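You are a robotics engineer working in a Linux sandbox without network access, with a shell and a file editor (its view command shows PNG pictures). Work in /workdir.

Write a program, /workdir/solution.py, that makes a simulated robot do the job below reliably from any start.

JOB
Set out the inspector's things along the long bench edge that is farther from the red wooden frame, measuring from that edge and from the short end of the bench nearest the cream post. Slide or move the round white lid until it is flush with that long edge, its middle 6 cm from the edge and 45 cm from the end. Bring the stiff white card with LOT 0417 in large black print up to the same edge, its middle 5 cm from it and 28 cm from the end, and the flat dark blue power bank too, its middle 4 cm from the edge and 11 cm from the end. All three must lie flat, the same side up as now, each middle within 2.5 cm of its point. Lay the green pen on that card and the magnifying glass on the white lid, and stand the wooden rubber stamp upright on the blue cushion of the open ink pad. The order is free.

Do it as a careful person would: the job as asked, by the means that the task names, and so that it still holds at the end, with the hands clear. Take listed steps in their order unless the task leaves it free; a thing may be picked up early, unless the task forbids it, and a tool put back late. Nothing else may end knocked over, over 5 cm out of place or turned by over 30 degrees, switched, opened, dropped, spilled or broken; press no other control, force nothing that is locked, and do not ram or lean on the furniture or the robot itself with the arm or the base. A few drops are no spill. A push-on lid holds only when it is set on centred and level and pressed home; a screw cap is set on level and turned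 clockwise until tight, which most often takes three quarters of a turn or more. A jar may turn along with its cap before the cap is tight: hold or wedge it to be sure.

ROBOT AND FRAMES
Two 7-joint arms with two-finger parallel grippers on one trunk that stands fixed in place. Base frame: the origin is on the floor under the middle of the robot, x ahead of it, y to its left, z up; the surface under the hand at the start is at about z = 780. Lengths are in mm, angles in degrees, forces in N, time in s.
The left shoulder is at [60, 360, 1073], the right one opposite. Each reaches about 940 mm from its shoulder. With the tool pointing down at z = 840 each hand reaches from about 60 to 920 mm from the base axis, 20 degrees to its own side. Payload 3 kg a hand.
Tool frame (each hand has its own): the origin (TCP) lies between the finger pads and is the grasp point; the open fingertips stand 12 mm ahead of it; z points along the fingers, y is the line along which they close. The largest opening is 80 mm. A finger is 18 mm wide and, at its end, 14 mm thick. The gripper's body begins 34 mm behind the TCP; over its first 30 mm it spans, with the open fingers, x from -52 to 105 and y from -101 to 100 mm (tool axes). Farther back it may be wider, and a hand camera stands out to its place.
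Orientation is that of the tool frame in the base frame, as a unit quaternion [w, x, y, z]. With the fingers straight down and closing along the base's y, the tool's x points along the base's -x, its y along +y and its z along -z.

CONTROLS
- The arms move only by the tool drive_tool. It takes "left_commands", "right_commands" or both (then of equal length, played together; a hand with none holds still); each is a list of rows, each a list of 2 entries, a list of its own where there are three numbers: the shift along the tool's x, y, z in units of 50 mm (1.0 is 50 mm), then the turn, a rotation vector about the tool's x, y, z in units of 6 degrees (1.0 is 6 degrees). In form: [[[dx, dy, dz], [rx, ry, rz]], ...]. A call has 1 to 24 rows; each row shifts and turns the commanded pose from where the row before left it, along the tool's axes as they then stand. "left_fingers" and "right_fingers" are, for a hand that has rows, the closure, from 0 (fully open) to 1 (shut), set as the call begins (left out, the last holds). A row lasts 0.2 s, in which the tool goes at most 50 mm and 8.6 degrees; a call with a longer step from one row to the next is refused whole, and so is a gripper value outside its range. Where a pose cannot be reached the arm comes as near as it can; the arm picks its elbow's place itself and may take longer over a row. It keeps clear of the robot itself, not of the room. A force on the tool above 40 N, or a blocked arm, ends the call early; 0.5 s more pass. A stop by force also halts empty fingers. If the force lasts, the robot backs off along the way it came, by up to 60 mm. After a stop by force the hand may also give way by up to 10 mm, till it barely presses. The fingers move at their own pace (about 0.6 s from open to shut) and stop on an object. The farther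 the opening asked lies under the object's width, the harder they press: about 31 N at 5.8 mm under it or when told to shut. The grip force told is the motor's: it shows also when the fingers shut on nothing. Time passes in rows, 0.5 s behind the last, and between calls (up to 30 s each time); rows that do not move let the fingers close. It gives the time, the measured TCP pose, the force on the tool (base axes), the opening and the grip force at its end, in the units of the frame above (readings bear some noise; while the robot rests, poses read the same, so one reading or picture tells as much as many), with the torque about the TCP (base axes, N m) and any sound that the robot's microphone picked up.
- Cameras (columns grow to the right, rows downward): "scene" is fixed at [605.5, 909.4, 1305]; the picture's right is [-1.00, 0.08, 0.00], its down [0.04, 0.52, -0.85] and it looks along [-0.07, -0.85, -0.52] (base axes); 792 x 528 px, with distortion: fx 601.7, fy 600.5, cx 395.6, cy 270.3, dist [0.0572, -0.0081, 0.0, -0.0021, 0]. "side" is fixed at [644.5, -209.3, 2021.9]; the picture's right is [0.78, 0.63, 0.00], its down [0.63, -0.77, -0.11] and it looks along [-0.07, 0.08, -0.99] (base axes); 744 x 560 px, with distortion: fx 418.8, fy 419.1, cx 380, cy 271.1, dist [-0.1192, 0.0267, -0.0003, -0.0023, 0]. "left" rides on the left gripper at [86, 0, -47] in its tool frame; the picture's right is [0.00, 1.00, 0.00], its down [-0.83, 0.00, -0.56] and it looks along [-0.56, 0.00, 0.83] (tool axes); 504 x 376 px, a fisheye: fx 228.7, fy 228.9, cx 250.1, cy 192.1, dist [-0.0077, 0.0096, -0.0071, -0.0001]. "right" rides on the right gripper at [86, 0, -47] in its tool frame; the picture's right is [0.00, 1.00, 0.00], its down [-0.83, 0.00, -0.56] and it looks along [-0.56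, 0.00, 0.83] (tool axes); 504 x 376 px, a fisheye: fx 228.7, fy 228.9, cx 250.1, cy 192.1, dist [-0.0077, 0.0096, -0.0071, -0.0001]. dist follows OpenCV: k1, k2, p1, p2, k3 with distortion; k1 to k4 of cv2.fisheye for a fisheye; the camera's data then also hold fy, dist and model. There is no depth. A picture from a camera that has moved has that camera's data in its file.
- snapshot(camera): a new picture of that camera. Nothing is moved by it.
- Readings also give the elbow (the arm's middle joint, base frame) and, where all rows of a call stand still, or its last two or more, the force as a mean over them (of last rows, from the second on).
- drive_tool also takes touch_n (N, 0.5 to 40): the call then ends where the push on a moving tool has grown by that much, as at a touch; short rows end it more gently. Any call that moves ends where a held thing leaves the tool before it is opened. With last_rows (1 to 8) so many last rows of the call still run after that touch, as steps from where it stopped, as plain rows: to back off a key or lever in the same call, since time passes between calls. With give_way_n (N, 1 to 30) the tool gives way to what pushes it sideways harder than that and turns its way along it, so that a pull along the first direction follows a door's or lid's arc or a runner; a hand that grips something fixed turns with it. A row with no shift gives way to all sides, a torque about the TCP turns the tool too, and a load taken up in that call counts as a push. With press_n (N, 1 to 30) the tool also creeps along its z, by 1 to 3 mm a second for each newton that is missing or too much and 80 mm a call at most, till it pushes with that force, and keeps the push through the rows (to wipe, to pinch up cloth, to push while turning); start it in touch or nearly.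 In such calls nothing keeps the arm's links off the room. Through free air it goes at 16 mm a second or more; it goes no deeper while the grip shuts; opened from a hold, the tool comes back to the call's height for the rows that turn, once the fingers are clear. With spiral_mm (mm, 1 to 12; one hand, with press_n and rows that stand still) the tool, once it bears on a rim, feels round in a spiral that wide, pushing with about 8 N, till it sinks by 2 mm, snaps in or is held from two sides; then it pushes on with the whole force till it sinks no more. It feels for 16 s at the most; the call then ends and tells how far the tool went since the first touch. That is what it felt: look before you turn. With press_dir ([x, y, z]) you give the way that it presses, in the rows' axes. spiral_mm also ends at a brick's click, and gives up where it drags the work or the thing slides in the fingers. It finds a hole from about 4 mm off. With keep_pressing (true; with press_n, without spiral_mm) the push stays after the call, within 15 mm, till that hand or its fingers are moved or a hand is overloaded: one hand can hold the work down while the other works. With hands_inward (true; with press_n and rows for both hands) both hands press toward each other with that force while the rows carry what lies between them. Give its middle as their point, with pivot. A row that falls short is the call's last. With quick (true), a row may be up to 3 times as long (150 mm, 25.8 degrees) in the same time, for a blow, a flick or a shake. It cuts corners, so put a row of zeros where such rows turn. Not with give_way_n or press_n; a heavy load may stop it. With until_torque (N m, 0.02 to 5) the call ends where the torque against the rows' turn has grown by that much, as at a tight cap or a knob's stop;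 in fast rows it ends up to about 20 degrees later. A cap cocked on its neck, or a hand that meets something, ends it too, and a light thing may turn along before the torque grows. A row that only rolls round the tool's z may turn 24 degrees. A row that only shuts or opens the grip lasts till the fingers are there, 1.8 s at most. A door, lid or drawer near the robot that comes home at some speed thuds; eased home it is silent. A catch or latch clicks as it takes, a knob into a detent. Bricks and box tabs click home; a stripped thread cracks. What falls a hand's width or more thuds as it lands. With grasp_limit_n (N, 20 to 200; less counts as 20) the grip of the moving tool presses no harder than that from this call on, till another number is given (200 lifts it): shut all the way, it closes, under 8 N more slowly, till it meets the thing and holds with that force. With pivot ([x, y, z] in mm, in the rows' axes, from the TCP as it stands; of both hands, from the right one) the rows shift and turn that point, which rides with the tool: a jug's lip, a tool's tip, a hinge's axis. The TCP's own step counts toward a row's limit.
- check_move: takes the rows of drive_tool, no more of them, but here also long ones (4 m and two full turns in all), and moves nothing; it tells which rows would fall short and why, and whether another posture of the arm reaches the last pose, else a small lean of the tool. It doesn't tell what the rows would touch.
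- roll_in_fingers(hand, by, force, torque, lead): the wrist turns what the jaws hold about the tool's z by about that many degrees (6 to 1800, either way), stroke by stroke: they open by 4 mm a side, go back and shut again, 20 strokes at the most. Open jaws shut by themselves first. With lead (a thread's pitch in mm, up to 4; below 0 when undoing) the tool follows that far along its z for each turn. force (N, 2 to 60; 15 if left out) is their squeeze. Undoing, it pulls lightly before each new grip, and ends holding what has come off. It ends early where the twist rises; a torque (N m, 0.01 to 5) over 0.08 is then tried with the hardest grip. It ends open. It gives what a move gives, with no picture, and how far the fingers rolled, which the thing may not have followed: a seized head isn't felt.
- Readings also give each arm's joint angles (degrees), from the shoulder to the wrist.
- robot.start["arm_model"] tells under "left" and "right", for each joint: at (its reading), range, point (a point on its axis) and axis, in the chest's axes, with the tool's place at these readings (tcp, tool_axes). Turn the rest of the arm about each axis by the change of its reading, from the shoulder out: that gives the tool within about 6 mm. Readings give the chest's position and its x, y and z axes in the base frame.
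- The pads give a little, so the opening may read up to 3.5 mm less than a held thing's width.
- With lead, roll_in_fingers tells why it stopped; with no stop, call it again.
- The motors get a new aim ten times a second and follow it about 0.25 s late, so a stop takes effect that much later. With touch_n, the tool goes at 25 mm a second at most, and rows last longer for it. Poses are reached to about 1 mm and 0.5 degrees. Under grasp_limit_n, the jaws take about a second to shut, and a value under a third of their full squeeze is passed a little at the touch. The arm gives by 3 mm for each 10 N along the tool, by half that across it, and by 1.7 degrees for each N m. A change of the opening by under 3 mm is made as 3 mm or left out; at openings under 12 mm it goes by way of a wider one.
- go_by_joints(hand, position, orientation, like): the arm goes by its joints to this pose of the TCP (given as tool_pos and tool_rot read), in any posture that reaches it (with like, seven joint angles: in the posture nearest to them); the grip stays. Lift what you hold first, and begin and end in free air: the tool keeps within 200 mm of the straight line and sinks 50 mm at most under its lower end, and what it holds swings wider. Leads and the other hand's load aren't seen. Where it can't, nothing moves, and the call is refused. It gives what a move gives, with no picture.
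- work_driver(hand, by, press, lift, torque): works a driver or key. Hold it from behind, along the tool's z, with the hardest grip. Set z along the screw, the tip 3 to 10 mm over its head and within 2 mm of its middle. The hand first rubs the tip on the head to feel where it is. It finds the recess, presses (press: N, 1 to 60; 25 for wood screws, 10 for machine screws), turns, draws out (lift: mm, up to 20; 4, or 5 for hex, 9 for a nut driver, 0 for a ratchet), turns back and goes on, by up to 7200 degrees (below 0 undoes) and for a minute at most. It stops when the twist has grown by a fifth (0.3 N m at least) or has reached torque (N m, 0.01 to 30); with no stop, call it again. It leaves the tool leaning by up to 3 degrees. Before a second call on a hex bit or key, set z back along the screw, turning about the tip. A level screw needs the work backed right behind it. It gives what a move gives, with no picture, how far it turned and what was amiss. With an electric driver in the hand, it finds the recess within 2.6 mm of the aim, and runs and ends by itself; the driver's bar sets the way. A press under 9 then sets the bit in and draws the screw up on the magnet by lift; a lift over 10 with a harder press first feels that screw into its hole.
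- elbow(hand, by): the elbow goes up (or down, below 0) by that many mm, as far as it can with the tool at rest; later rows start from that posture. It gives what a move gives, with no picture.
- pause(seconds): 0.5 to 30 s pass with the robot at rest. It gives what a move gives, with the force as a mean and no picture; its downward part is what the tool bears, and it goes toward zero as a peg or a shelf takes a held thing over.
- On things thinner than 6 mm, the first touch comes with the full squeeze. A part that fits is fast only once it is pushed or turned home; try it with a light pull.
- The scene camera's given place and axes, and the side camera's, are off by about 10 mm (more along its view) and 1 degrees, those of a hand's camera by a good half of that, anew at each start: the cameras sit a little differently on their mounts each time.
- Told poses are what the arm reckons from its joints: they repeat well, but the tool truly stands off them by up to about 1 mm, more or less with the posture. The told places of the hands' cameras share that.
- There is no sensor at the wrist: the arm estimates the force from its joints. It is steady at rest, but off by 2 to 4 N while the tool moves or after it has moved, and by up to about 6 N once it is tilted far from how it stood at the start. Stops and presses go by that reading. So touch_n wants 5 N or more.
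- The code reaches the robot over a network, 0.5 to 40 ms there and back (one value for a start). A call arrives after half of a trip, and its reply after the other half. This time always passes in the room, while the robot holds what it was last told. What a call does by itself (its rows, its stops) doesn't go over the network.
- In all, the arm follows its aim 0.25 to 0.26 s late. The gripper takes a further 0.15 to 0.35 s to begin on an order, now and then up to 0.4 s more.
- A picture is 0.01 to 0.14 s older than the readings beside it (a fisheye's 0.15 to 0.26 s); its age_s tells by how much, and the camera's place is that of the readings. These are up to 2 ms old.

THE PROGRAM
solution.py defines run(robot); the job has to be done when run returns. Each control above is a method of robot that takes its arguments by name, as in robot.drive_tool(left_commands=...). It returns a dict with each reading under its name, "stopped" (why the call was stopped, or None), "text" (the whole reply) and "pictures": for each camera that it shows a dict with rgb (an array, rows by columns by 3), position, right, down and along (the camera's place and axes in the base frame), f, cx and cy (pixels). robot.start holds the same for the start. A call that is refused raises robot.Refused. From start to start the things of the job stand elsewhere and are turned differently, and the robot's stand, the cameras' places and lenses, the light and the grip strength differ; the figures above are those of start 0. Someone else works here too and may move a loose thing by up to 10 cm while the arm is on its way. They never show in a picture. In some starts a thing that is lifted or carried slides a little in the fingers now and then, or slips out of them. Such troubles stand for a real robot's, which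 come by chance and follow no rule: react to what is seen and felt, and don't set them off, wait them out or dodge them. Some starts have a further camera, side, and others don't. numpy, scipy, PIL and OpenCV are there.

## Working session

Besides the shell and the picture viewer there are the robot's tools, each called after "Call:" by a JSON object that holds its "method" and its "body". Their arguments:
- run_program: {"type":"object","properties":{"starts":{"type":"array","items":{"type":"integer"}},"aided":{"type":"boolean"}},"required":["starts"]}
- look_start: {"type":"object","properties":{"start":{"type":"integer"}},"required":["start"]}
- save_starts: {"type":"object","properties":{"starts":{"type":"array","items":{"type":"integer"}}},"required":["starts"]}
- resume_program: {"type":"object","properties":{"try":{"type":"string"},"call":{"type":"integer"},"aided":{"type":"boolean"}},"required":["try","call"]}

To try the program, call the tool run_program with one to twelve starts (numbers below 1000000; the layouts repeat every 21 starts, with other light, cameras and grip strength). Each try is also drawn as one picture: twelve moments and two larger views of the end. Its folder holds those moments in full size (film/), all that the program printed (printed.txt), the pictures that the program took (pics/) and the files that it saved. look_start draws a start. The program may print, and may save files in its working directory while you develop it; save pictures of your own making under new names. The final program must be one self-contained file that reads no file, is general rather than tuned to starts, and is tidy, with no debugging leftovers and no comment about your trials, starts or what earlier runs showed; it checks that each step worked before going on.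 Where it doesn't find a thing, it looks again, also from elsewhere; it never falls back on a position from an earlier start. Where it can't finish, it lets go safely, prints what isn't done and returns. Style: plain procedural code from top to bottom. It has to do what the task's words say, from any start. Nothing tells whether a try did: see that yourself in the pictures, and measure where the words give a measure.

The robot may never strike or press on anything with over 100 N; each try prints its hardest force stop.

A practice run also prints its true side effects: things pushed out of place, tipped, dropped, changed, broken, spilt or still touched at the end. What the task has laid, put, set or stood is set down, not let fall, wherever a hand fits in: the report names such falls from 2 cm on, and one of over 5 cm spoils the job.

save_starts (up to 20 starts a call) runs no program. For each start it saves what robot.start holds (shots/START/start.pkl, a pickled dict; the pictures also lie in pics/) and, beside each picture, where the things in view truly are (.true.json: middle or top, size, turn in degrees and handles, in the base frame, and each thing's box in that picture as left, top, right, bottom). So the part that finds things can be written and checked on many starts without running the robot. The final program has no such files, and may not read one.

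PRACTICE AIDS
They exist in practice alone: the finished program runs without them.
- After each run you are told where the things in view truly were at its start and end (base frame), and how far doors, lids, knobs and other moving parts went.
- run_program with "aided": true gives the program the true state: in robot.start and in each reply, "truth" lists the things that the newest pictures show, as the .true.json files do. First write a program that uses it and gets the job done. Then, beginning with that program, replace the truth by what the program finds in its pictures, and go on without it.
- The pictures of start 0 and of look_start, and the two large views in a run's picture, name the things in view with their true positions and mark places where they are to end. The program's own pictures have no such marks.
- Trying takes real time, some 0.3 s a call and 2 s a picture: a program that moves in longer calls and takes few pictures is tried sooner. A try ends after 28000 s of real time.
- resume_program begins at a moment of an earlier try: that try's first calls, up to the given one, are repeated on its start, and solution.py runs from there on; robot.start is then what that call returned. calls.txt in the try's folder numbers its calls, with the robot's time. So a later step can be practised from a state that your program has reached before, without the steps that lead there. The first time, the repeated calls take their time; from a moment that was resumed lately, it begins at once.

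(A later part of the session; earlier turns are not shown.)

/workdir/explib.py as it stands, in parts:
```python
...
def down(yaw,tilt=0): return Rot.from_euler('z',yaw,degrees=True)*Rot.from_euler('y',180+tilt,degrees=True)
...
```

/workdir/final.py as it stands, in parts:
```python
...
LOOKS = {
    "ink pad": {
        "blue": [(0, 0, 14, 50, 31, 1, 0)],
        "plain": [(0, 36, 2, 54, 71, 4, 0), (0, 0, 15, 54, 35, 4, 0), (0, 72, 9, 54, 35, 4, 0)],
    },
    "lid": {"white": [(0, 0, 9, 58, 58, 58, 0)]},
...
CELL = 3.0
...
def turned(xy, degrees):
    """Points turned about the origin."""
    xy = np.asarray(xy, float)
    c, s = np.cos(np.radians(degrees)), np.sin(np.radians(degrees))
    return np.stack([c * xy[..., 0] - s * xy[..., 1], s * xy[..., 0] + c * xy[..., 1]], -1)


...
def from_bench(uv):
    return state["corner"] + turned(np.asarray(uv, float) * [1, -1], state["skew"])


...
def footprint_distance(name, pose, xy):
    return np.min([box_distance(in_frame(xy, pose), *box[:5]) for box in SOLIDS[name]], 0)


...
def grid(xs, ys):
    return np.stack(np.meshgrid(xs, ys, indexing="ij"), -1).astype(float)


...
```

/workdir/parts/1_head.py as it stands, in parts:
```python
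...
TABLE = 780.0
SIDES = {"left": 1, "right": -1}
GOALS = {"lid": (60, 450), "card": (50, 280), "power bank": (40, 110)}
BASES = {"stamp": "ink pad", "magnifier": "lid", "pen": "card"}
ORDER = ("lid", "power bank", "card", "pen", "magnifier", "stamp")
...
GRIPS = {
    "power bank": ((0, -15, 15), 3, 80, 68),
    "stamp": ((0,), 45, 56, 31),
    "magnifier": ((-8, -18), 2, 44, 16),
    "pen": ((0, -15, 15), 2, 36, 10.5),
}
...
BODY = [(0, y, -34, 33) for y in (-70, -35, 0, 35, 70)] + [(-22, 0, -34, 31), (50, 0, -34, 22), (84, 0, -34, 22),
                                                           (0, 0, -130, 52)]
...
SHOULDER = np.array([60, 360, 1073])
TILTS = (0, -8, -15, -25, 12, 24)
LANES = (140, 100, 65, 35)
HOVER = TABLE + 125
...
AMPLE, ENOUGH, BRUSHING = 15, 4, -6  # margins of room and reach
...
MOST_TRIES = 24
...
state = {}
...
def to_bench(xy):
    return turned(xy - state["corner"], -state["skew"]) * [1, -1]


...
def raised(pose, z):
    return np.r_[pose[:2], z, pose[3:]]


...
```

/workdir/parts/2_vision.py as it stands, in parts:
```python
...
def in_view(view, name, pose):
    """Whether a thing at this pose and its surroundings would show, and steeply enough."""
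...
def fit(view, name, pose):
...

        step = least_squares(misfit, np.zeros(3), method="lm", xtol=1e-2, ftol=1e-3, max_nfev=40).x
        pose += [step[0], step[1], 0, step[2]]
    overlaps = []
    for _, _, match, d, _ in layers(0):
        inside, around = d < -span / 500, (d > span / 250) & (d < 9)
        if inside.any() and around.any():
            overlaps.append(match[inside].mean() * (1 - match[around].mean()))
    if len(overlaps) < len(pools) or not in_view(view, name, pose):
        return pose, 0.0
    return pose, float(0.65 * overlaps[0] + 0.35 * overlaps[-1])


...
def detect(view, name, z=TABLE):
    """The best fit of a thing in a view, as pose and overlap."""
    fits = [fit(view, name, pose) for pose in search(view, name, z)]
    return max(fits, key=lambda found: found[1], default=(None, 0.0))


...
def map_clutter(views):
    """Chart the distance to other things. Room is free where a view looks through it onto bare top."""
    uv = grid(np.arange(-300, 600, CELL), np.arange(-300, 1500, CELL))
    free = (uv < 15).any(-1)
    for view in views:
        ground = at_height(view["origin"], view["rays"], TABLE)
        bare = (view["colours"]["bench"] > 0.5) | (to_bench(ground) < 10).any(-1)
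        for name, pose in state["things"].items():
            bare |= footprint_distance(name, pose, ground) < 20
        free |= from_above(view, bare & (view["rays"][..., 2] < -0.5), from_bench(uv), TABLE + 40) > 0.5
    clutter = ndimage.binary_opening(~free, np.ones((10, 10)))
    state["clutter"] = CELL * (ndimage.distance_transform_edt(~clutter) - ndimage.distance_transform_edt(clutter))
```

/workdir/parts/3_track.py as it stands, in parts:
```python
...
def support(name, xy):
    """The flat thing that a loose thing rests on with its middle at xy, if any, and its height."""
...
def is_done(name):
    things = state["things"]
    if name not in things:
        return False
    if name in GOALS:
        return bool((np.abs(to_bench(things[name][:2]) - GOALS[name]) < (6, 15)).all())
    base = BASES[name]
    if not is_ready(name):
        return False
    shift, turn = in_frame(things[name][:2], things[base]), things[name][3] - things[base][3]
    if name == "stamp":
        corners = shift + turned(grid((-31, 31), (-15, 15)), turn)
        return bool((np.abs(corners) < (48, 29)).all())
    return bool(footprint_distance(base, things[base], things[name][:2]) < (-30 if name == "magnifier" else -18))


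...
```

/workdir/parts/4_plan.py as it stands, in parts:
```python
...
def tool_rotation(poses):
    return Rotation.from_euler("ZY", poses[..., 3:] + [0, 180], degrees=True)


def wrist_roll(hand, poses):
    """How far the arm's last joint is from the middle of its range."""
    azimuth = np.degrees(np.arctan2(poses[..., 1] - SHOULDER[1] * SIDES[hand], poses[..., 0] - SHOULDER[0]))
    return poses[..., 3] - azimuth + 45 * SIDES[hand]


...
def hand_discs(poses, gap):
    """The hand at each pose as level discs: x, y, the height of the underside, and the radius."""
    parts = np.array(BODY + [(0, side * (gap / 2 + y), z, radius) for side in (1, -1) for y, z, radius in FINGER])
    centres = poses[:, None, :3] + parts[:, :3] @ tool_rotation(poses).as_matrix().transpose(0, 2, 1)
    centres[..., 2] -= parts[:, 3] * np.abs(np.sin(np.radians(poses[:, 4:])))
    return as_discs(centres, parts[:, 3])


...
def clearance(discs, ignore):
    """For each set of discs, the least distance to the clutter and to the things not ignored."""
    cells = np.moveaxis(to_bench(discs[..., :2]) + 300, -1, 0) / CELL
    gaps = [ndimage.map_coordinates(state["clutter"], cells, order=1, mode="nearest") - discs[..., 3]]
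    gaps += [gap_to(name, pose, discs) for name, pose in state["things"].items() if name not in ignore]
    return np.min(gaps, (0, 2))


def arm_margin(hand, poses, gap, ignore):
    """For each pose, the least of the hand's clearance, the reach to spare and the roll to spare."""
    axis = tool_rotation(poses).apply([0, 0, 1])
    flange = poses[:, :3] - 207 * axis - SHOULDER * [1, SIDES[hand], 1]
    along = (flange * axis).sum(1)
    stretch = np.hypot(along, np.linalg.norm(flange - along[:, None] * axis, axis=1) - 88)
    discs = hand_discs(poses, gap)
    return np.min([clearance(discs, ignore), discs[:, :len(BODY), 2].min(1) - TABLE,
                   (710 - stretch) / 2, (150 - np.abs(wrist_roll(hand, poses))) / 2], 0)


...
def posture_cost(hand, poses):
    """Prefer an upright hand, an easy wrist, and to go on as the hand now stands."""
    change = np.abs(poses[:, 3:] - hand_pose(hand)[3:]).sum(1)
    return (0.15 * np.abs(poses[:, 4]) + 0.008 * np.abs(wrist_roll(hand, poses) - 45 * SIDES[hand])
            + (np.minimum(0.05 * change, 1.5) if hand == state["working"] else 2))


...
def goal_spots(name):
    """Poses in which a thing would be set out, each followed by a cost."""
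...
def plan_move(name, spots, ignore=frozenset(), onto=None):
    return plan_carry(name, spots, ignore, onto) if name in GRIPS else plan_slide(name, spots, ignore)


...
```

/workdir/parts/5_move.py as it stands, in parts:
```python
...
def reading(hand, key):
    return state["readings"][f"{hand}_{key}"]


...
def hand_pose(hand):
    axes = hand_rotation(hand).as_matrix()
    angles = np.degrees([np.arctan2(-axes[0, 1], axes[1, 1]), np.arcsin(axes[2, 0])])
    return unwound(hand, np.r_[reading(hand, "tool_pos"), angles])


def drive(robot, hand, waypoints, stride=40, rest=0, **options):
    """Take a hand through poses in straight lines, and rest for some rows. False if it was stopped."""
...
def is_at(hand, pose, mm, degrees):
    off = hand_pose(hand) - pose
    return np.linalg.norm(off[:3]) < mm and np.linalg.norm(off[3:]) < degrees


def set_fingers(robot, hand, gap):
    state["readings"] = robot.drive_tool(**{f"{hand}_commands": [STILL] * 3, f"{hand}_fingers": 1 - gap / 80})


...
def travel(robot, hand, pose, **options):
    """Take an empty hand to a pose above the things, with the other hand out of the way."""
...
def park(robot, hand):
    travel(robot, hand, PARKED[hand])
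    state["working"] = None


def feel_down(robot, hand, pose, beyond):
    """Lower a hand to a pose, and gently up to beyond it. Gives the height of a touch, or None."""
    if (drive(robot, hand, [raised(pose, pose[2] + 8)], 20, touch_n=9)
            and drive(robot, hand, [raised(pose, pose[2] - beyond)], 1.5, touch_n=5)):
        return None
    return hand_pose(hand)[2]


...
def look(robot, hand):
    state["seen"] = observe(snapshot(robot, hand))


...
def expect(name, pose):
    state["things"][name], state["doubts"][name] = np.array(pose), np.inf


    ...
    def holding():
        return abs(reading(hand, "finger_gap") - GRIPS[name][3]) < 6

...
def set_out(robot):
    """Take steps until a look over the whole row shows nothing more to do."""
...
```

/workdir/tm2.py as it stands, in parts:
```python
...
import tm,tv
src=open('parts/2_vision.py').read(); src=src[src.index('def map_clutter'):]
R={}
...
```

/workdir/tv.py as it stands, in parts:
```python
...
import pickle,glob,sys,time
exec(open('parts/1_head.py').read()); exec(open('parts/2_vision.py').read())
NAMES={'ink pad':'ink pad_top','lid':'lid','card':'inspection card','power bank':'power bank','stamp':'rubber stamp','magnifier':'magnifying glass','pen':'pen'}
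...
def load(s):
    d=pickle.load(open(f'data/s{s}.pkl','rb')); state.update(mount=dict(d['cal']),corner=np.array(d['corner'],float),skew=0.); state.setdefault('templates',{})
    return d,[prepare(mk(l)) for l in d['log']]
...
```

```bash
cd /workdir && cat parts/5_move.py; cat build.py dev.py
```

```text
# ---------------------------------------------------------------- moving

def reading(hand, key):
    return state["readings"][f"{hand}_{key}"]


def hand_rotation(hand):
    return Rotation.from_quat(np.roll(reading(hand, "tool_rot"), -1))


def hand_pose(hand):
    axes = hand_rotation(hand).as_matrix()
    angles = np.degrees([np.arctan2(-axes[0, 1], axes[1, 1]), np.arcsin(axes[2, 0])])
    return unwound(hand, np.r_[reading(hand, "tool_pos"), angles])


def drive(robot, hand, waypoints, stride=40, rest=0, **options):
    """Take a hand through poses in straight lines, and rest for some rows. False if it was stopped."""
    start = hand_pose(hand)
    position, rotation, rows = start[:3], hand_rotation(hand), []
    for pose in stepped([start, *waypoints], stride):
        turn = rotation.inv() * tool_rotation(pose)
        rows.append([(rotation.inv().apply(pose[:3] - position) / 50).tolist(),
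                     (turn.as_rotvec(degrees=True) / 6).tolist()])
        position, rotation = pose[:3], tool_rotation(pose)
    rows += [STILL] * rest
    for first in range(0, len(rows), 24):
        state["readings"] = robot.drive_tool(**{f"{hand}_commands": rows[first:first + 24]}, **options)
        if state["readings"]["stopped"]:
            return False
    return True


def is_at(hand, pose, mm, degrees):
    off = hand_pose(hand) - pose
    return np.linalg.norm(off[:3]) < mm and np.linalg.norm(off[3:]) < degrees


def set_fingers(robot, hand, gap):
    state["readings"] = robot.drive_tool(**{f"{hand}_commands": [STILL] * 3, f"{hand}_fingers": 1 - gap / 80})


def rise(robot, hand):
    """Lift an empty hand straight up, clear of the things."""
    if hand_pose(hand)[2] < HOVER - 10:
        drive(robot, hand, [raised(hand_pose(hand), HOVER)], 20, rest=2)


def travel(robot, hand, pose, **options):
    """Take an empty hand to a pose above the things, with the other hand out of the way."""
    if state["working"] not in (hand, None):
        park(robot, state["working"])
    state["working"] = hand
    for _ in range(2):
        rise(robot, hand)
        route = best_route(hand_pose(hand), pose, lambda poses: arm_margin(hand, poses, 80, set()))[2]
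        drive(robot, hand, route[1:], rest=2, **options)
        if is_at(hand, pose, 6, 3):
            return True
    return False


def park(robot, hand):
    travel(robot, hand, PARKED[hand])
    state["working"] = None


def feel_down(robot, hand, pose, beyond):
    """Lower a hand to a pose, and gently up to beyond it. Gives the height of a touch, or None."""
    if (drive(robot, hand, [raised(pose, pose[2] + 8)], 20, touch_n=9)
            and drive(robot, hand, [raised(pose, pose[2] - beyond)], 1.5, touch_n=5)):
        return None
    return hand_pose(hand)[2]


def snapshot(robot, hand):
    picture = robot.snapshot(camera=hand)["pictures"][hand]
    return prepare({"hand": hand, "picture": picture, "tcp": hand_pose(hand)[:3],
                    "tool": hand_rotation(hand).as_matrix(), "gap": reading(hand, "finger_gap")})


def look(robot, hand):
    state["seen"] = observe(snapshot(robot, hand))


def go_to_station(robot, hand, u, v, height, yaw):
    pose = unwound(hand, [*from_bench((u, v)), TABLE + height, yaw + state["skew"], 0])
    travel(robot, hand, pose, **{f"{hand}_fingers": 0})


# ---------------------------------------------------------------- the steps of the job

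def survey(robot):
    """Find the bench, calibrate the cameras, and chart the things and the clutter."""
    for back in (0, 80, 160):
        views = []
        for hand, side in SIDES.items():
            drive(robot, hand, [raised(hand_pose(hand), 1080), np.array([380 - back, 330 * side, 1080, 0, 0])], rest=2)
            views.append(snapshot(robot, hand))
        if find_bench(views):
            break
    else:
        return False
    drive(robot, "left", [PARKED["left"]])
    for station in STATIONS:
        go_to_station(robot, *station)
        views.append(snapshot(robot, station[0]))
    for _ in range(2):
        sightings = agreed_sightings([prepare(view) for view in views])
        calibrate(sightings)
        find_bench([prepare(view) for view in views])
    for view, name, pose in sightings:
        if doubt(view, pose) < state["doubts"].get(name, np.inf):
            state["things"][name], state["doubts"][name] = fit(view, name, pose)[0], doubt(view, pose)
    map_clutter(views)
    return True


def look_for(robot, name):
    """Look for a thing from around where it last was, then from all along the bench."""
    stations = list(STATIONS)
    if name in state["last known"]:
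        v = to_bench(state["last known"][name][:2])[1]
        hand = "left" if v < 560 else "right"
        stations = [(hand, 110, v, 230, 0), (hand, 150, v, 190, 50 * SIDES[hand])] + sorted(
            stations, key=lambda station: abs(station[2] - v))
    stations += [("left" if v < 560 else "right", 100, v, 170, 0) for v in range(100, 1100, 150)]
    for station in stations:
        go_to_station(robot, *station)
        look(robot, station[0])
        if name in state["things"]:
            return True
    return False


def expect(name, pose):
    state["things"][name], state["doubts"][name] = np.array(pose), np.inf


def slide(robot, plan):
    """Press the shut fingers lightly on a thing and draw it along."""
    hand, start = plan["hand"], plan["start"]
    touch = feel_down(robot, hand, start, 4)
    if touch is not None and touch < start[2] + 4:
        drive(robot, hand, [raised(start, touch - 3), raised(plan["end"], touch - 3)], 2.5)
        expect(plan["name"], plan["spot"])


def carry(robot, plan):
    """Grip a thing, carry it low, and set it down. If the way is barred, it is put back."""
    name, hand, pick, route = plan["name"], plan["hand"], plan["start"], plan["route"]
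    pose = state["things"][name]

    def holding():
        return abs(reading(hand, "finger_gap") - GRIPS[name][3]) < 6

    touch = feel_down(robot, hand, pick, 0)
    if touch is not None and touch > pick[2] + 3:
        return
    set_fingers(robot, hand, 0)
    if holding():
        arrived = drive(robot, hand, route[:1], 8) and drive(robot, hand, route[1:], 18)
        if holding() and arrived and is_at(hand, route[-1], 8, 4):
            feel_down(robot, hand, plan["end"], plan["spot"][2] - TABLE + 5)
        elif holding():
            passed = stepped([pick, *route], 18)
            passed = passed[:np.linalg.norm(passed - hand_pose(hand), axis=1).argmin() + 1]
            drive(robot, hand, [raised(at, route[0][2]) for at in passed[::-1]], 20)
            feel_down(robot, hand, pick, 5)
        now = carried(pose, pick, hand_pose(hand)[None])[0]
        expect(name, raised(now, support(name, now[:2])[1]))
    set_fingers(robot, hand, plan["gap"])


def take_step(robot, plan):
    """Carry out a plan if its thing has just been seen from above; else go there first. Then look."""
    name, hand, above = plan["name"], plan["hand"], raised(plan["start"], HOVER)
    fingers = {f"{hand}_fingers": 1 - plan["gap"] / 80}
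    checked = name in state["seen"] and is_at(hand, above, 30 if name in GRIPS else 120, 35)
    arrived = travel(robot, hand, above, **fingers)
    state["tries"][name] += 1
    if checked and arrived:
        (carry if name in GRIPS else slide)(robot, plan)
        state["sliding"] = None if name in GRIPS else name
        travel(robot, hand, np.r_[state["things"][name][:2], HOVER, hand_pose(hand)[3:]])
    look(robot, hand)


def set_out(robot):
    """Take steps until a look over the whole row shows nothing more to do."""
    given_up, inspected = set(), False
    while True:
        missing = [name for name in LOOKS if name not in state["things"] and name not in given_up]
        plan = None if missing else next_plan()
        if missing:
            if not look_for(robot, missing[0]) or state["searches"] > MOST_TRIES:
                given_up.add(missing[0])
            state["searches"] += 1
        elif plan:
            take_step(robot, plan)
            inspected = False
        elif inspected:
            return
        else:
            for v in (580, 420, 200):
                go_to_station(robot, "left", 100, v, 190, 0)
                look(robot, "left")
            inspected = True


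def run(robot):
    state.clear()
    state.update({
        "readings": robot.start, "working": None, "sliding": None, "tries": dict.fromkeys(ORDER, 0), "searches": 0,
        "mount": {hand: np.zeros(6) for hand in SIDES}, "corner": np.array([0.0, 2000]), "skew": 0.0,
        "things": {}, "doubts": {}, "last known": {}, "seen": set(), "templates": {}, "clutter": np.full((2, 2), 999.0),
    })
    try:
        if survey(robot):
            set_out(robot)
            park(robot, state["working"])
    except robot.Refused as refusal:
        print("The robot refused a move:", refusal)
    undone = [name for name in ORDER if not is_done(name)]
    print("Not done: " + ", ".join(undone) if undone else "All six things are set out.")
import glob,sys
s='\n\n\n'.join(open(f).read().strip('\n') for f in sorted(glob.glob('parts/*.py')))+'\n'
open('final.py','w').write(s)
open('solution.py','w').write(s+('\n\n'+open('dev.py').read() if 'dev' in sys.argv else ''))
print(len(s.splitlines()),'lines')
# ---- dev only
import pickle, time as _time
np.set_printoptions(suppress=True, precision=1, linewidth=220)
_TN={'lid':'lid','card':'inspection card','power bank':'power bank','stamp':'rubber stamp','magnifier':'magnifying glass','pen':'pen','ink pad':'ink pad'}
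_log=open('dev.txt','w'); _T={}; _VIEWS=[]
def _p(*a): print(*a,file=_log,flush=True)
class _Proxy:
    def __init__(s,r): s.r=r; s.start=r.start; s.Refused=r.Refused; s.n=0
    def __getattr__(s,k):
        def f(**a):
            s.n+=1; r=getattr(s.r,k)(**a)
            for t in r.get('truth',[]):
                for n,tn in _TN.items():
                    if t['name']==tn and (('top' in t)==(n=='ink pad')):
                        c=t.get('centre',t.get('top')); new=np.array([*c,t['yaw'],t.get('tilt',0)])
                        if n in _T and np.abs(new-_T[n]).max()>1.5: _p('      TRUE',n,_T[n],'->',new)
                        _T[n]=new
            if k=='drive_tool':
                h='left' if 'left_commands' in a else 'right'
                _p(f"    {s.n} t{r['time']:.0f} {h[0]} n{len(a[h+'_commands'])}",{x:y for x,y in a.items() if 'comm' not in x} or '',np.array(r[h+'_tool_pos']),'F',np.array(r[h+'_force']),'gap',r[h+'_finger_gap'],'q7',r[h+'_joint angles'][6],('TOUCH' if 'as was asked' in r['stopped'] else 'STOP '+r['stopped'][:110]) if r['stopped'] else '', r.get('sound') or '')
            return r
        return f
_observe,_next_plan,_run,_snapshot=observe,next_plan,run,snapshot
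def observe(view):
    before={n:p.copy() for n,p in state['things'].items()}
    _VIEWS.append(dict(view={k:view[k] for k in('hand','picture','tcp','tool','gap')},before=before,truth=dict(_T)))
    seen=_observe(view); out=[]
    for n in LOOKS:
        p=state['things'].get(n)
        if p is None: out.append(n+' MISSING')
        elif n in seen and (n not in before or np.abs(p-before[n]).max()>0):
            out.append(f"{n} {to_bench(p[:2])} z{p[2]-TABLE:.0f} y{p[3]:.0f}"+(f" e{p[:2]-_T[n][:2]}" if n in _T else ''))
    _p(f'  look#{len(_VIEWS)-1}','; '.join(out)); return seen
def next_plan():
    t=_time.time(); p=_next_plan()
    if p: _p(f"PLAN {p['name']} {p['hand']} m{p['margin']:.1f} c{p['cost']:.1f} from",to_bench(p['start'][:2]),p['start'][2:]-[TABLE,0,0],'to',to_bench(p['end'][:2]),p['end'][2:]-[TABLE,0,0],'spot',to_bench(p['spot'][:2]),round(p['spot'][3]),('route',[to_bench(q[:2]).round().tolist() for q in p['route'][1:-1]],round(p['route'][0][2]-TABLE)) if 'route' in p else '',f'{_time.time()-t:.1f}s')
    else: _p('PLAN none')
    return p
def run(robot):
    px=_Proxy(robot)
    try: _run(px)
    finally:
        pickle.dump(dict(views=_VIEWS,state={k:v for k,v in state.items() if k not in('templates','readings')}),open('dev.pkl','wb'))
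    print('calls',px.n,'time',state['readings']['time'],'tries',list(state['tries'].values()),'searches',state['searches'])
```

```bash
cd /workdir && cat dry.py; cat ev.py; ls; ls runs 2>/dev/null | tail -5; nproc
```

```text
import os; os.environ['OMP_NUM_THREADS']=os.environ['OPENBLAS_NUM_THREADS']='1'
import pickle,sys,time,numpy as np
import final as F
from final import *
np.set_printoptions(suppress=True,precision=0,linewidth=200)
L=pickle.load(open('layouts.pk','rb'))
if not os.path.exists('clutter.pk'):
    import tm; d,V=tm.loadc(2); tm.map_clutter([v for v in V if v['tag'] in('first','survey')]); pickle.dump(tm.state['clutter'],open('clutter.pk','wb'))
C=pickle.load(open('clutter.pk','rb'))
H={}
F.hand_pose=lambda h:H[h]
def sim(a):
    s,seed=a
    state.update(corner=L[s]['corner'],skew=0.,things={n:p.copy() for n,p in L[s]['things'].items()},clutter=C,working=None,sliding=None,tries=dict.fromkeys(ORDER,0))
    H.update(PARKED); out=[]; t0=time.time(); note=''
    if seed:
        rng=np.random.default_rng(seed*100+s)
        while True:
            n=rng.choice(ORDER); a=rng.uniform(0,360); p=state['things'][n]+np.r_[turned((rng.uniform(40,100),0),a),0,0]
            if clearance(thing_discs(n,p[None]),{n})[0]>3 and to_bench(p[:2]).min()>30: state['things'][n]=p; note=f'[{n}->{to_bench(p[:2])}]'; break
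    worst=99
    for k in range(45):
        p=next_plan()
        if not p: break
        n=p['name']; state['tries'][n]+=1; state['working']=p['hand']; H[p['hand']]=raised(p['end'],HOVER); state['things'][n]=p['spot'].copy(); state['sliding']=None if n in GRIPS else n; worst=min(worst,p['margin'])
        if n in GRIPS: out.append(f"{n[:3]}.{p['hand'][0]} m{p['margin']:.0f} y{p['start'][3]:.0f}>{p['end'][3]:.0f} t{p['start'][4]:.0f} h{p['route'][0][2]-p['start'][2]:.0f}"+('' if is_done(n) else f" ASIDE{to_bench(p['spot'][:2])}"))
        elif p['margin']<8: out.append(f"{n[0]}{p['hand'][0]}{p['margin']:.0f}")
    undone=[n for n in ORDER if not is_done(n)]
    return (f'{s:2d} {note} {time.time()-t0:.0f}s worst {worst:.0f} '+(f'UNDONE {undone} ' if undone else '')+' | '.join(out)), bool(undone) or worst<4
if __name__=='__main__':
    import multiprocessing as mp
    seeds=eval(sys.argv[1]); ss=list(map(int,sys.argv[2:])) or range(21)
    R=mp.Pool(2).map(sim,[(s,seed) for seed in seeds for s in ss],1)
    for r,bad in R:
        if bad or len(R)<=21: print(r[:260])
    print(sum(b for _,b in R),'bad of',len(R))
"""summary of runs: python3 ev.py 013"""
import sys,glob,re,pickle,numpy as np
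for d in sorted(glob.glob(f'runs/{sys.argv[1]}_start*'),key=lambda d:int(d.split('start')[1])):
    L=open(d+'/dev.txt').read().splitlines(); ev=[]; last=''
    for i,l in enumerate(L):
        if l.startswith('PLAN'): last=l.split()[1]
        if 'STOP' in l: ev.append(f"{l.split()[0]}:{last}:"+('SLIP' if 'left the tool' in l else l.split('STOP')[1][:90]))
        if "'touch_n': 9" in l and 'TOUCH' in l: ev.append(f"{l.split()[0]}:{last}:early")
        for m in re.findall(r'(\w+) MISSING',l): 
            if not ev or ev[-1]!='miss:'+m: ev.append('miss:'+m)
        m=re.match(r'\s+TRUE (.*?) \[(.*?)\] -> \[(.*?)\]',l)
        if m:
            a,b=(np.array(x.split(),float) for x in m.group(2,3))
            if b[4]>10: ev.append(f'TILT {m.group(1)} {b[4]}')
            if not m.group(1).startswith(last): ev.append(f'moved {m.group(1)} {np.linalg.norm((a-b)[:2]):.0f}mm {b[3]-a[3]:.0f}deg')
        if l.startswith('  look'):
            for n,e in re.findall(r'([a-z ]+) \[[^\]]*\] z\S+ y\S+ e\[([^\]]*)\]',l):
                e=np.linalg.norm(np.array(e.split(),float))
                if e>6: ev.append(f'{l.split()[0]} err{n} {e:.0f}')
    print(d[5:],open(d+'/printed.txt').read().strip().replace('\n',' ').replace('All six things are set out.','OK')[-110:],'|',' '.join(ev)[:500])
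build.py
clutter.pk
cm.py
cols.pkl
cols.py
data
dev.py
dry.py
ev.py
explib.py
final.py
layouts.pk
m.png
m1.png
m2.png
m3.png
mont.py
parts
pics
ref.py
runs
rv.py
seg.py
shapes.py
shots
show.py
solution.py
start0
summ.py
tc.py
tm.py
tm2.py
tv.pkl
tv.py
wb.py
wb2.py
013_start2
013_start3
013_start5
013_start7
013_start9
2
```

```bash
cd /workdir && cp -r parts parts_v1 && python3 - <<'EOF'
import re
def sub(f,a,b):
    s=open(f).read(); assert s.count(a)==1,(f,a,s.count(a)); open(f,'w').write(s.replace(a,b))
H,V,T,P,M=['parts/'+x for x in('1_head.py','2_vision.py','3_track.py','4_plan.py','5_move.py')]
sub(H,'TILTS = (0, -8, -15, -25, 12, 24)','TILTS = (0, -8, -14, -20, 12, 24)')
sub(V,'''    if len(overlaps) < len(pools) or not in_view(view, name, pose):
''','''    if len(overlaps) < len(pools):
''')
sub(V,'''    return max(fits, key=lambda found: found[1], default=(None, 0.0))''','''    return max((found for found in fits if in_view(view, name, found[0])), key=lambda found: found[1],
               default=(None, 0.0))''')
sub(V,'TABLE + 40) > 0.5','TABLE + 22) > 0.5')
sub(T,'< (6, 15)).all())','< (9, 17)).all())')
sub(P,'''    """For each pose, the least of the hand's clearance, the reach to spare and the roll to spare."""
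    axis = tool_rotation(poses).apply([0, 0, 1])
    flange = poses[:, :3] - 207 * axis - SHOULDER * [1, SIDES[hand], 1]
    along = (flange * axis).sum(1)
    stretch = np.hypot(along, np.linalg.norm(flange - along[:, None] * axis, axis=1) - 88)
    discs = hand_discs(poses, gap)
    return np.min([clearance(discs, ignore), discs[:, :len(BODY), 2].min(1) - TABLE,
                   (710 - stretch) / 2, (150 - np.abs(wrist_roll(hand, poses))) / 2], 0)
''','''    """For each pose, the least of the hand's clearance and of the reach, roll and bend to spare."""
    axis = tool_rotation(poses).apply([0, 0, 1])
    tcp = poses[:, :3] - SHOULDER * [1, SIDES[hand], 1]
    flange = tcp - 207 * axis
    along = (flange * axis).sum(1)
    stretch = np.hypot(along, np.linalg.norm(flange - along[:, None] * axis, axis=1) - 88)
    span = np.linalg.norm(tcp[:, :2], axis=1)
    outward = np.degrees(np.arcsin((axis * tcp)[:, :2].sum(1) / span))
    discs = hand_discs(poses, gap)
    return np.min([clearance(discs, ignore), discs[:, :len(BODY), 2].min(1) - TABLE,
                   (710 - stretch) / 2, (150 - np.abs(wrist_roll(hand, poses))) / 2,
                   AMPLE + 3 * (np.maximum(span - 380, 0) / 15 - outward)], 0)
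''')
sub(P,'''    """Prefer an upright hand, an easy wrist, and to go on as the hand now stands."""
    change = np.abs(poses[:, 3:] - hand_pose(hand)[3:]).sum(1)
    return (0.15 * np.abs(poses[:, 4]) + 0.008 * np.abs(wrist_roll(hand, poses) - 45 * SIDES[hand])
            + (np.minimum(0.05 * change, 1.5) if hand == state["working"] else 2))
''','''    """Prefer an upright hand, an easy wrist, to go on as the hand now stands, and not to repeat a setback."""
    change = np.abs(poses[:, 3:] - hand_pose(hand)[3:]).sum(1)
    setbacks = sum((np.abs(poses - pose) < (40, 40, 40, 25, 10)).all(1)
                   for other_hand, pose in state["setbacks"] if other_hand == hand)
    return (0.15 * np.abs(poses[:, 4]) + 0.008 * np.abs(wrist_roll(hand, poses) - 45 * SIDES[hand])
            + (np.minimum(0.05 * change, 1.5) if hand == state["working"] else 2) + 4 * setbacks)
''')
sub(P,'''def next_plan():
    """The next step of the job, or None if there is none to be taken."""
    waiting = [name for name in ORDER if name in state["things"] and state["tries"][name] < MOST_TRIES
               and (not is_done(name) or name == state["sliding"])]
    plans = []
    for name in filter(is_ready, waiting):
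        plan = plan_move(name, goal_spots(name), onto=BASES.get(name))
        if is_done(name) and (plan["left to go"] < 4 or plan["margin"] < ENOUGH):
            continue
''','''def wants_truing(name):
    """Whether a thing that is slid could still be brought nearer its point, with nothing on it yet."""
    things = state["things"]
    if name in GRIPS or any(support(other, pose[:2])[0] == name for other, pose in things.items()):
        return False
    return np.linalg.norm(to_bench(things[name][:2]) - GOALS[name]) > 4


def next_plan():
    """The next step of the job, or None if there is none to be taken."""
    waiting = [name for name in ORDER if name in state["things"] and state["tries"][name] < MOST_TRIES
               and (not is_done(name) or wants_truing(name))]
    plans = []
    for name in filter(is_ready, waiting):
        plan = plan_move(name, goal_spots(name), onto=BASES.get(name))
        if is_done(name) and (plan["left to go"] < 4 or plan["margin"] < ENOUGH):
            continue
''')
EOF
sed -i 's/sliding=None,tries/setbacks=[],tries/; s/ state\[.sliding.\]=None if n in GRIPS else n;//' dry.py; grep -n "setbacks\|sliding" dry.py | cut -c1-200; sed -n 1,40p tm.py | cut -c1-220
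```

```text
14:    state.update(corner=L[s]['corner'],skew=0.,things={n:p.copy() for n,p in L[s]['things'].items()},clutter=C,working=None,setbacks=[],tries=dict.fromkeys(ORDER,0))
from tv import *
from mont import mont
def loadc(s):
    d=pickle.load(open(f'data/s{s}.pkl','rb')); state.update(pickle.load(open(f'data/c{s}.pk','rb'))); state.setdefault('templates',{})
    state['things']={n:tpose(d['T'],n) for n in LOOKS}
    return d,[prepare(mk(l)) for l in d['log']]
if __name__=='__main__':
  out=[]
  for s in ALL:
    d,V=loadc(s); S=[v for v in V if v['tag'] in('first','survey')]; map_clutter(S)
    c=state['clutter']; im=np.zeros(c.shape+(3,),np.uint8); im[c<0]=(90,90,90)
    px=lambda xy:np.int32(np.round((to_bench(xy)[...,::-1]+300)/3))
    for k,t in d['T'].items():
        if 'centre' in t and 'size' in t:
            b=np.array([[1,1],[1,-1],[-1,-1],[-1,1]])*np.array(t['size'][:2])/2
            cv2.polylines(im,[px(t['centre'][:2]+turned(b,t['yaw']))],True,(0,255,0) if k in NAMES.values() or k=='ink pad' else (0,0,255))
    out.append(im[90:260,80:540])
  mont(out,4,'m.png',1,ALL)
```

```bash
cd /workdir && python3 - <<'EOF'
def sub(f,a,b):
    s=open(f).read(); assert s.count(a)==1,(f,a,s.count(a)); open(f,'w').write(s.replace(a,b))
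H,V,T,P,M=['parts/'+x for x in('1_head.py','2_vision.py','3_track.py','4_plan.py','5_move.py')]
sub(M,'''    """Press the shut fingers lightly on a thing and draw it along."""
    hand, start = plan["hand"], plan["start"]
    touch = feel_down(robot, hand, start, 4)
    if touch is not None and touch < start[2] + 4:
        drive(robot, hand, [raised(start, touch - 3), raised(plan["end"], touch - 3)], 2.5)
        expect(plan["name"], plan["spot"])
''','''    """Press the shut fingers lightly on a thing and draw it along. False if they didn't meet it."""
    hand, start = plan["hand"], plan["start"]
    touch = feel_down(robot, hand, start, 4)
    if touch is None or touch > start[2] + 4:
        return False
    expect(plan["name"], plan["spot"])
    return drive(robot, hand, [raised(start, touch - 3), raised(plan["end"], touch - 3)], 2.5)
''')
sub(M,'''    """Grip a thing, carry it low, and set it down. If the way is barred, it is put back."""''',
'''    """Grip a thing, carry it low, and set it down. False if the way was barred; it is then put back."""''')
sub(M,'''    if touch is not None and touch > pick[2] + 3:
        return
    set_fingers(robot, hand, 0)
    if holding():
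        arrived = drive(robot, hand, route[:1], 8) and drive(robot, hand, route[1:], 18)
        if holding() and arrived and is_at(hand, route[-1], 8, 4):
            feel_down(robot, hand, plan["end"], plan["spot"][2] - TABLE + 5)
        elif holding():
''','''    if touch is not None and touch > pick[2] + 3:
        return False
    set_fingers(robot, hand, 0)
    barred = False
    if holding():
        arrived = drive(robot, hand, route[:1], 8) and drive(robot, hand, route[1:], 18)
        if holding() and arrived and is_at(hand, route[-1], 8, 4):
            feel_down(robot, hand, plan["end"], plan["spot"][2] - TABLE + 5)
        elif holding():
            barred = True
''')
sub(M,'''    set_fingers(robot, hand, plan["gap"])
''','''    set_fingers(robot, hand, plan["gap"])
    return not barred
''')
sub(M,'''    arrived = travel(robot, hand, above, **fingers)
    state["tries"][name] += 1
    if checked and arrived:
        (carry if name in GRIPS else slide)(robot, plan)
        state["sliding"] = None if name in GRIPS else name
        travel(robot, hand, np.r_[state["things"][name][:2], HOVER, hand_pose(hand)[3:]])
    look(robot, hand)
''','''    smooth = travel(robot, hand, above, **fingers)
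    state["tries"][name] += 1
    if checked and smooth:
        smooth = (carry if name in GRIPS else slide)(robot, plan)
        travel(robot, hand, np.r_[state["things"][name][:2], HOVER, hand_pose(hand)[3:]])
    if not smooth:
        state["setbacks"].append((hand, plan["start"]))
    look(robot, hand)
''')
sub(M,'''def run(robot):
    state.clear()
    state.update({
        "readings": robot.start, "working": None, "sliding": None, "tries": dict.fromkeys(ORDER, 0), "searches": 0,
''','''def withdraw(robot):
    """Set down whatever the working hand still holds, and take the hand away."""
    hand = state["working"]
    if hand is not None:
        gap = reading(hand, "finger_gap")
        if gap > 5 and reading(hand, "grip_force") > 10:
            drive(robot, hand, [raised(hand_pose(hand), TABLE + 12)], 3, touch_n=5)
            set_fingers(robot, hand, min(gap + 25, 80))
        park(robot, hand)


def run(robot):
    state.clear()
    state.update({
        "readings": robot.start, "working": None, "tries": dict.fromkeys(ORDER, 0), "searches": 0, "setbacks": [],
''')
sub(M,'''            set_out(robot)
            park(robot, state["working"])
    except robot.Refused as refusal:
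        print("The robot refused a move:", refusal)
''','''            set_out(robot)
    except robot.Refused as refusal:
        print("The robot refused a move:", refusal)
    withdraw(robot)
''')
EOF
python3 build.py dev && rm clutter.pk && grep -n "import" tv.py | head -3 && time python3 dry.py [0]
```

```text
1046 lines
1:import os; os.environ['OMP_NUM_THREADS']=os.environ['OPENBLAS_NUM_THREADS']='1'
2:import pickle,glob,sys,time
24:    t0=time.time(); import multiprocessing as mp
 0  2s worst 4 pow.l m4 y-90>-90 t0 h30 | pen.l m22 y-107>-90 t0 h30 | mag.r m24 y65>60 t0 h30 | sta.r m14 y16>-25 t-20 h30
 1  2s worst 6 pow.l m6 y-90>-90 t0 h30 | pen.l m15 y-120>-90 t0 h30 | mag.r m15 y22>75 t0 h30 | sta.r m18 y62>20 t0 h30
 2  4s worst 7 mag.r m24 y19>60 t0 h30 | sta.r m14 y59>-30 t-20 h30 | pow.l m7 y-90>-90 t0 h30 ASIDE[120. 100.] | pow.l m17 y-90>-90 t0 h30 | pen.r m15 y-21>90 t-8 h38
 3  3s worst 7 pow.l m7 y-90>-90 t0 h30 | mag.r m26 y-32>75 t0 h105 | sta.l m14 y-23>-30 t-20 h30 | pen.r m20 y109>90 t0 h38
 4  2s worst 15 pow.l m18 y-90>-90 t0 h30 | pen.l m23 y-65>-90 t0 h30 | mag.r m17 y90>75 t0 h30 | sta.r m39 y6>53 t0 h30
 5  3s worst 10 UNDONE ['stamp'] pow.l m14 y-90>-90 t0 h30 | pen.l m17 y3>-90 t0 h30 | mag.r m16 y132>105 t0 h30
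 6  2s worst 10 pow.l m15 y-90>-90 t0 h30 | pen.l m16 y-107>-90 t0 h30 | mag.r m16 y-37>75 t0 h30 | sta.l m14 y-79>25 t-20 h30
 7  2s worst 6 pow.l m6 y-90>-90 t0 h30 | pen.r m22 y41>90 t0 h30 | mag.r m15 y56>75 t0 h30 | sta.r m18 y71>-33 t0 h30
 8  3s worst 2 pow.l m16 y-90>-90 t0 h30 | pen.l m19 y-15>-90 t0 h30 | mag.r m20 y57>75 t0 h30 | sta.r m2 y66>-30 t-20 h30
 9  2s worst 11 pow.l m15 y-90>-90 t0 h30 | pen.l m15 y-90>-90 t0 h30 | mag.r m15 y-51>60 t0 h30 | sta.r m39 y56>25 t0 h30
10  3s worst 11 pow.l m15 y-90>-90 t0 h30 | pen.r m17 y8>90 t0 h30 | mag.r m17 y18>75 t0 h30 | sta.l m11 y-4>-25 t-20 h30
11  3s worst 9 pow.l m15 y-90>-90 t0 h30 | pen.l m14 y-89>-90 t0 h30 | mag.l m16 y-92>-105 t0 h30 | sta.r m25 y-6>-19 t0 h30
12  3s worst 16 pow.l m17 y-90>-90 t0 h30 | pen.l m18 y-90>-90 t0 h30 | mag.r m19 y43>60 t0 h30 | sta.r m16 y85>-19 t0 h30
13  2s worst 15 pow.l m15 y-90>-90 t0 h30 | pen.l m15 y-103>-90 t0 h30 | mag.r m15 y3>60 t0 h30 | sta.r m18 y58>-11 t0 h30
14  2s worst 13 pow.l m15 y-90>-90 t0 h30 | pen.l m13 y-90>-90 t0 h30 | mag.r m15 y98>120 t0 h30 | sta.r m22 y124>78 t0 h30
15  3s worst 18 pow.l m18 y-90>-90 t0 h30 | pen.l m22 y-126>-90 t0 h30 | mag.r m24 y102>120 t0 h30 | sta.r m28 y5>25 t0 h30
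16  2s worst 8 pow.l m15 y-90>-90 t0 h30 | pen.l m15 y-192>-90 t24 h30 | mag.r m8 y138>75 t0 h38 | sta.l m14 y-21>25 t-20 h30
17  2s worst 7 pow.l m14 y-90>-90 t0 h30 | pen.l m15 y-90>-90 t0 h30 | mag.r m15 y7>60 t0 h30 | sta.l m7 y20>-15 t-20 h30
18  3s worst 9 pow.l m15 y-90>-90 t0 h30 | pen.l m18 y-158>-90 t12 h50 | mag.r m18 y6>45 t0 h105 | sta.l m9 y-130>-30 t-20 h30
19  2s worst 12 pow.l m14 y-90>-90 t0 h30 | pen.r m12 y12>90 t-8 h50 | mag.r m16 y145>105 t0 h105 | sta.r m14 y-26>-30 t-20 h30
20  2s worst 15 pow.l m15 y-90>-90 t0 h30 | pen.l m22 y-134>-90 t0 h30 | mag.r m20 y-22>60 t0 h30 | sta.r m21 y62>31 t0 h30
2 bad of 21
real	0m30.015s
user	0m55.303s
sys	0m0.390s
```

```bash
cd /workdir && sed -n 1,12p tv.py | cut -c1-200; python3 - <<'EOF'
import pickle,numpy as np
from final import *
np.set_printoptions(suppress=True,precision=0,linewidth=200)
L=pickle.load(open('layouts.pk','rb'))
for s in range(21):
    state.update(corner=L[s]['corner'],skew=0.)
    print(s,L[s]['corner'],' '.join(f"{n[:3]}{to_bench(L[s]['things'][n][:2])}{L[s]['things'][n][3]:.0f}" for n in('ink pad','stamp')))
EOF
ls shots/5/pics 2>/dev/null || ls shots/5
```

```text
import os; os.environ['OMP_NUM_THREADS']=os.environ['OPENBLAS_NUM_THREADS']='1'
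import pickle,glob,sys,time
exec(open('parts/1_head.py').read()); exec(open('parts/2_vision.py').read())
NAMES={'ink pad':'ink pad_top','lid':'lid','card':'inspection card','power bank':'power bank','stamp':'rubber stamp','magnifier':'magnifying glass','pen':'pen'}
PER={'lid':1e-6,'card':180,'power bank':180,'stamp':180}
def mk(l):
    q=l['rot']; return dict(hand=l['hand'],picture=l['pic'],tcp=np.array(l['pos']),tool=Rotation.from_quat(q[1:]+q[:1]).as_matrix(),gap=l['gap'],tag=l['tag'])
def tpose(T,n):
    t=T[NAMES[n]]; c=t.get('centre',t.get('top')); return np.array([c[0],c[1],780,t['yaw']])
def load(s):
    d=pickle.load(open(f'data/s{s}.pkl','rb')); state.update(mount=dict(d['cal']),corner=np.array(d['corner'],float),skew=0.); state.setdefault('templates',{})
    return d,[prepare(mk(l)) for l in d['log']]
0 [550. 500.] ink[236. 560.]90 sta[230. 805.]-44
1 [300. 500.] ink[215. 570.]170 sta[195. 821.]-148
2 [550. 500.] ink[236. 560.]90 sta[204. 766.]179
3 [400. 450.] ink[236. 560.]90 sta[ 90. 749.]-83
4 [450. 500.] ink[198. 635.]-7 sta[230. 746.]126
5 [350. 450.] ink[236. 560.]90 sta[257. 749.]-107
6 [400. 500.] ink[236. 560.]90 sta[185. 685.]-19
7 [350. 500.] ink[187. 521.]177 sta[215. 735.]-79
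8 [400. 550.] ink[236. 560.]90 sta[210. 716.]-174
9 [350. 500.] ink[157. 618.]-5 sta[231. 833.]26
10 [350. 450.] ink[236. 560.]90 sta[254. 688.]116
11 [350. 500.] ink[140. 542.]-94 sta[265. 847.]-81
12 [400. 550.] ink[217. 555.]101 sta[190. 673.]25
13 [350. 500.] ink[217. 606.]-176 sta[218. 856.]-107
14 [350. 500.] ink[134. 593.]-117 sta[228. 748.]109
15 [550. 500.] ink[208. 639.]25 sta[249. 797.]-175
16 [400. 500.] ink[236. 560.]90 sta[ 94. 789.]39
17 [350. 500.] ink[236. 560.]90 sta[259. 712.]-55
18 [350. 500.] ink[236. 560.]90 sta[ 70. 559.]170
19 [550. 500.] ink[236. 560.]90 sta[ 80. 636.]94
20 [400. 500.] ink[174. 535.]-164 sta[220. 714.]-133
000_left.json
000_left.png
000_left.true.json
000_right.json
000_right.png
000_right.true.json
000_scene.json
000_scene.png
000_scene.true.json
000_side.json
000_side.png
000_side.true.json
```

```bash
cd /workdir && cat > pl.py <<'EOF'
"""draw a dry-run state: python3 pl.py s"""
import pickle,numpy as np,cv2,sys,json
import final as F
from final import *
def draw(state,extra=(),k=1.2,truth=None):
    uv=grid(np.arange(-60,520,1/k),np.arange(-40,1100,1/k)); xy=from_bench(uv)
    c=ndimage.map_coordinates(state['clutter'],np.moveaxis(uv+300,-1,0)/CELL,order=1,mode='nearest')
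    im=np.full(c.shape+(3,),60,np.uint8); im[(uv<0).any(-1)]=20; im[c<0]=130
    for i,(n,p) in enumerate(state['things'].items()): im[footprint_distance(n,p,xy)<0]=[(255,80,80),(255,255,255),(200,200,200),(160,60,20),(60,140,220),(0,0,0),(0,255,0)][list(LOOKS).index(n)]
    px=lambda xy:np.int32(np.round((to_bench(xy)[...,::-1]+(40,60))*k))
    for d in extra: cv2.circle(im,tuple(px(d[:2]).tolist()),int(d[3]*k),(0,255,255),1)
    for t in truth or []:
        if 'centre' in t and 'size' in t:
            b=np.array([[1,1],[1,-1],[-1,-1],[-1,1]])*np.array(t['size'][:2])/2
            cv2.polylines(im,[px(t['centre'][:2]+turned(b,t['yaw']))],True,(0,0,255)); cv2.putText(im,t['name'][:14]+f" h{t['size'][2]:.0f}",tuple(px(np.array(t['centre'][:2])).tolist()),0,.4,(0,200,255))
    return im[::-1].copy() if 0 else im
if __name__=='__main__':
    s=int(sys.argv[1]); L=pickle.load(open('layouts.pk','rb'))
    state.update(corner=L[s]['corner'],skew=0.,things=L[s]['things'],clutter=pickle.load(open('clutter.pk','rb')))
    T=json.load(open(f'shots/{s}/pics/000_scene.true.json')); T=T['things'] if isinstance(T,dict) else T
    cv2.imwrite('m.png',draw(state,truth=T))
EOF
python3 pl.py 5
```

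```text
(no output)
```

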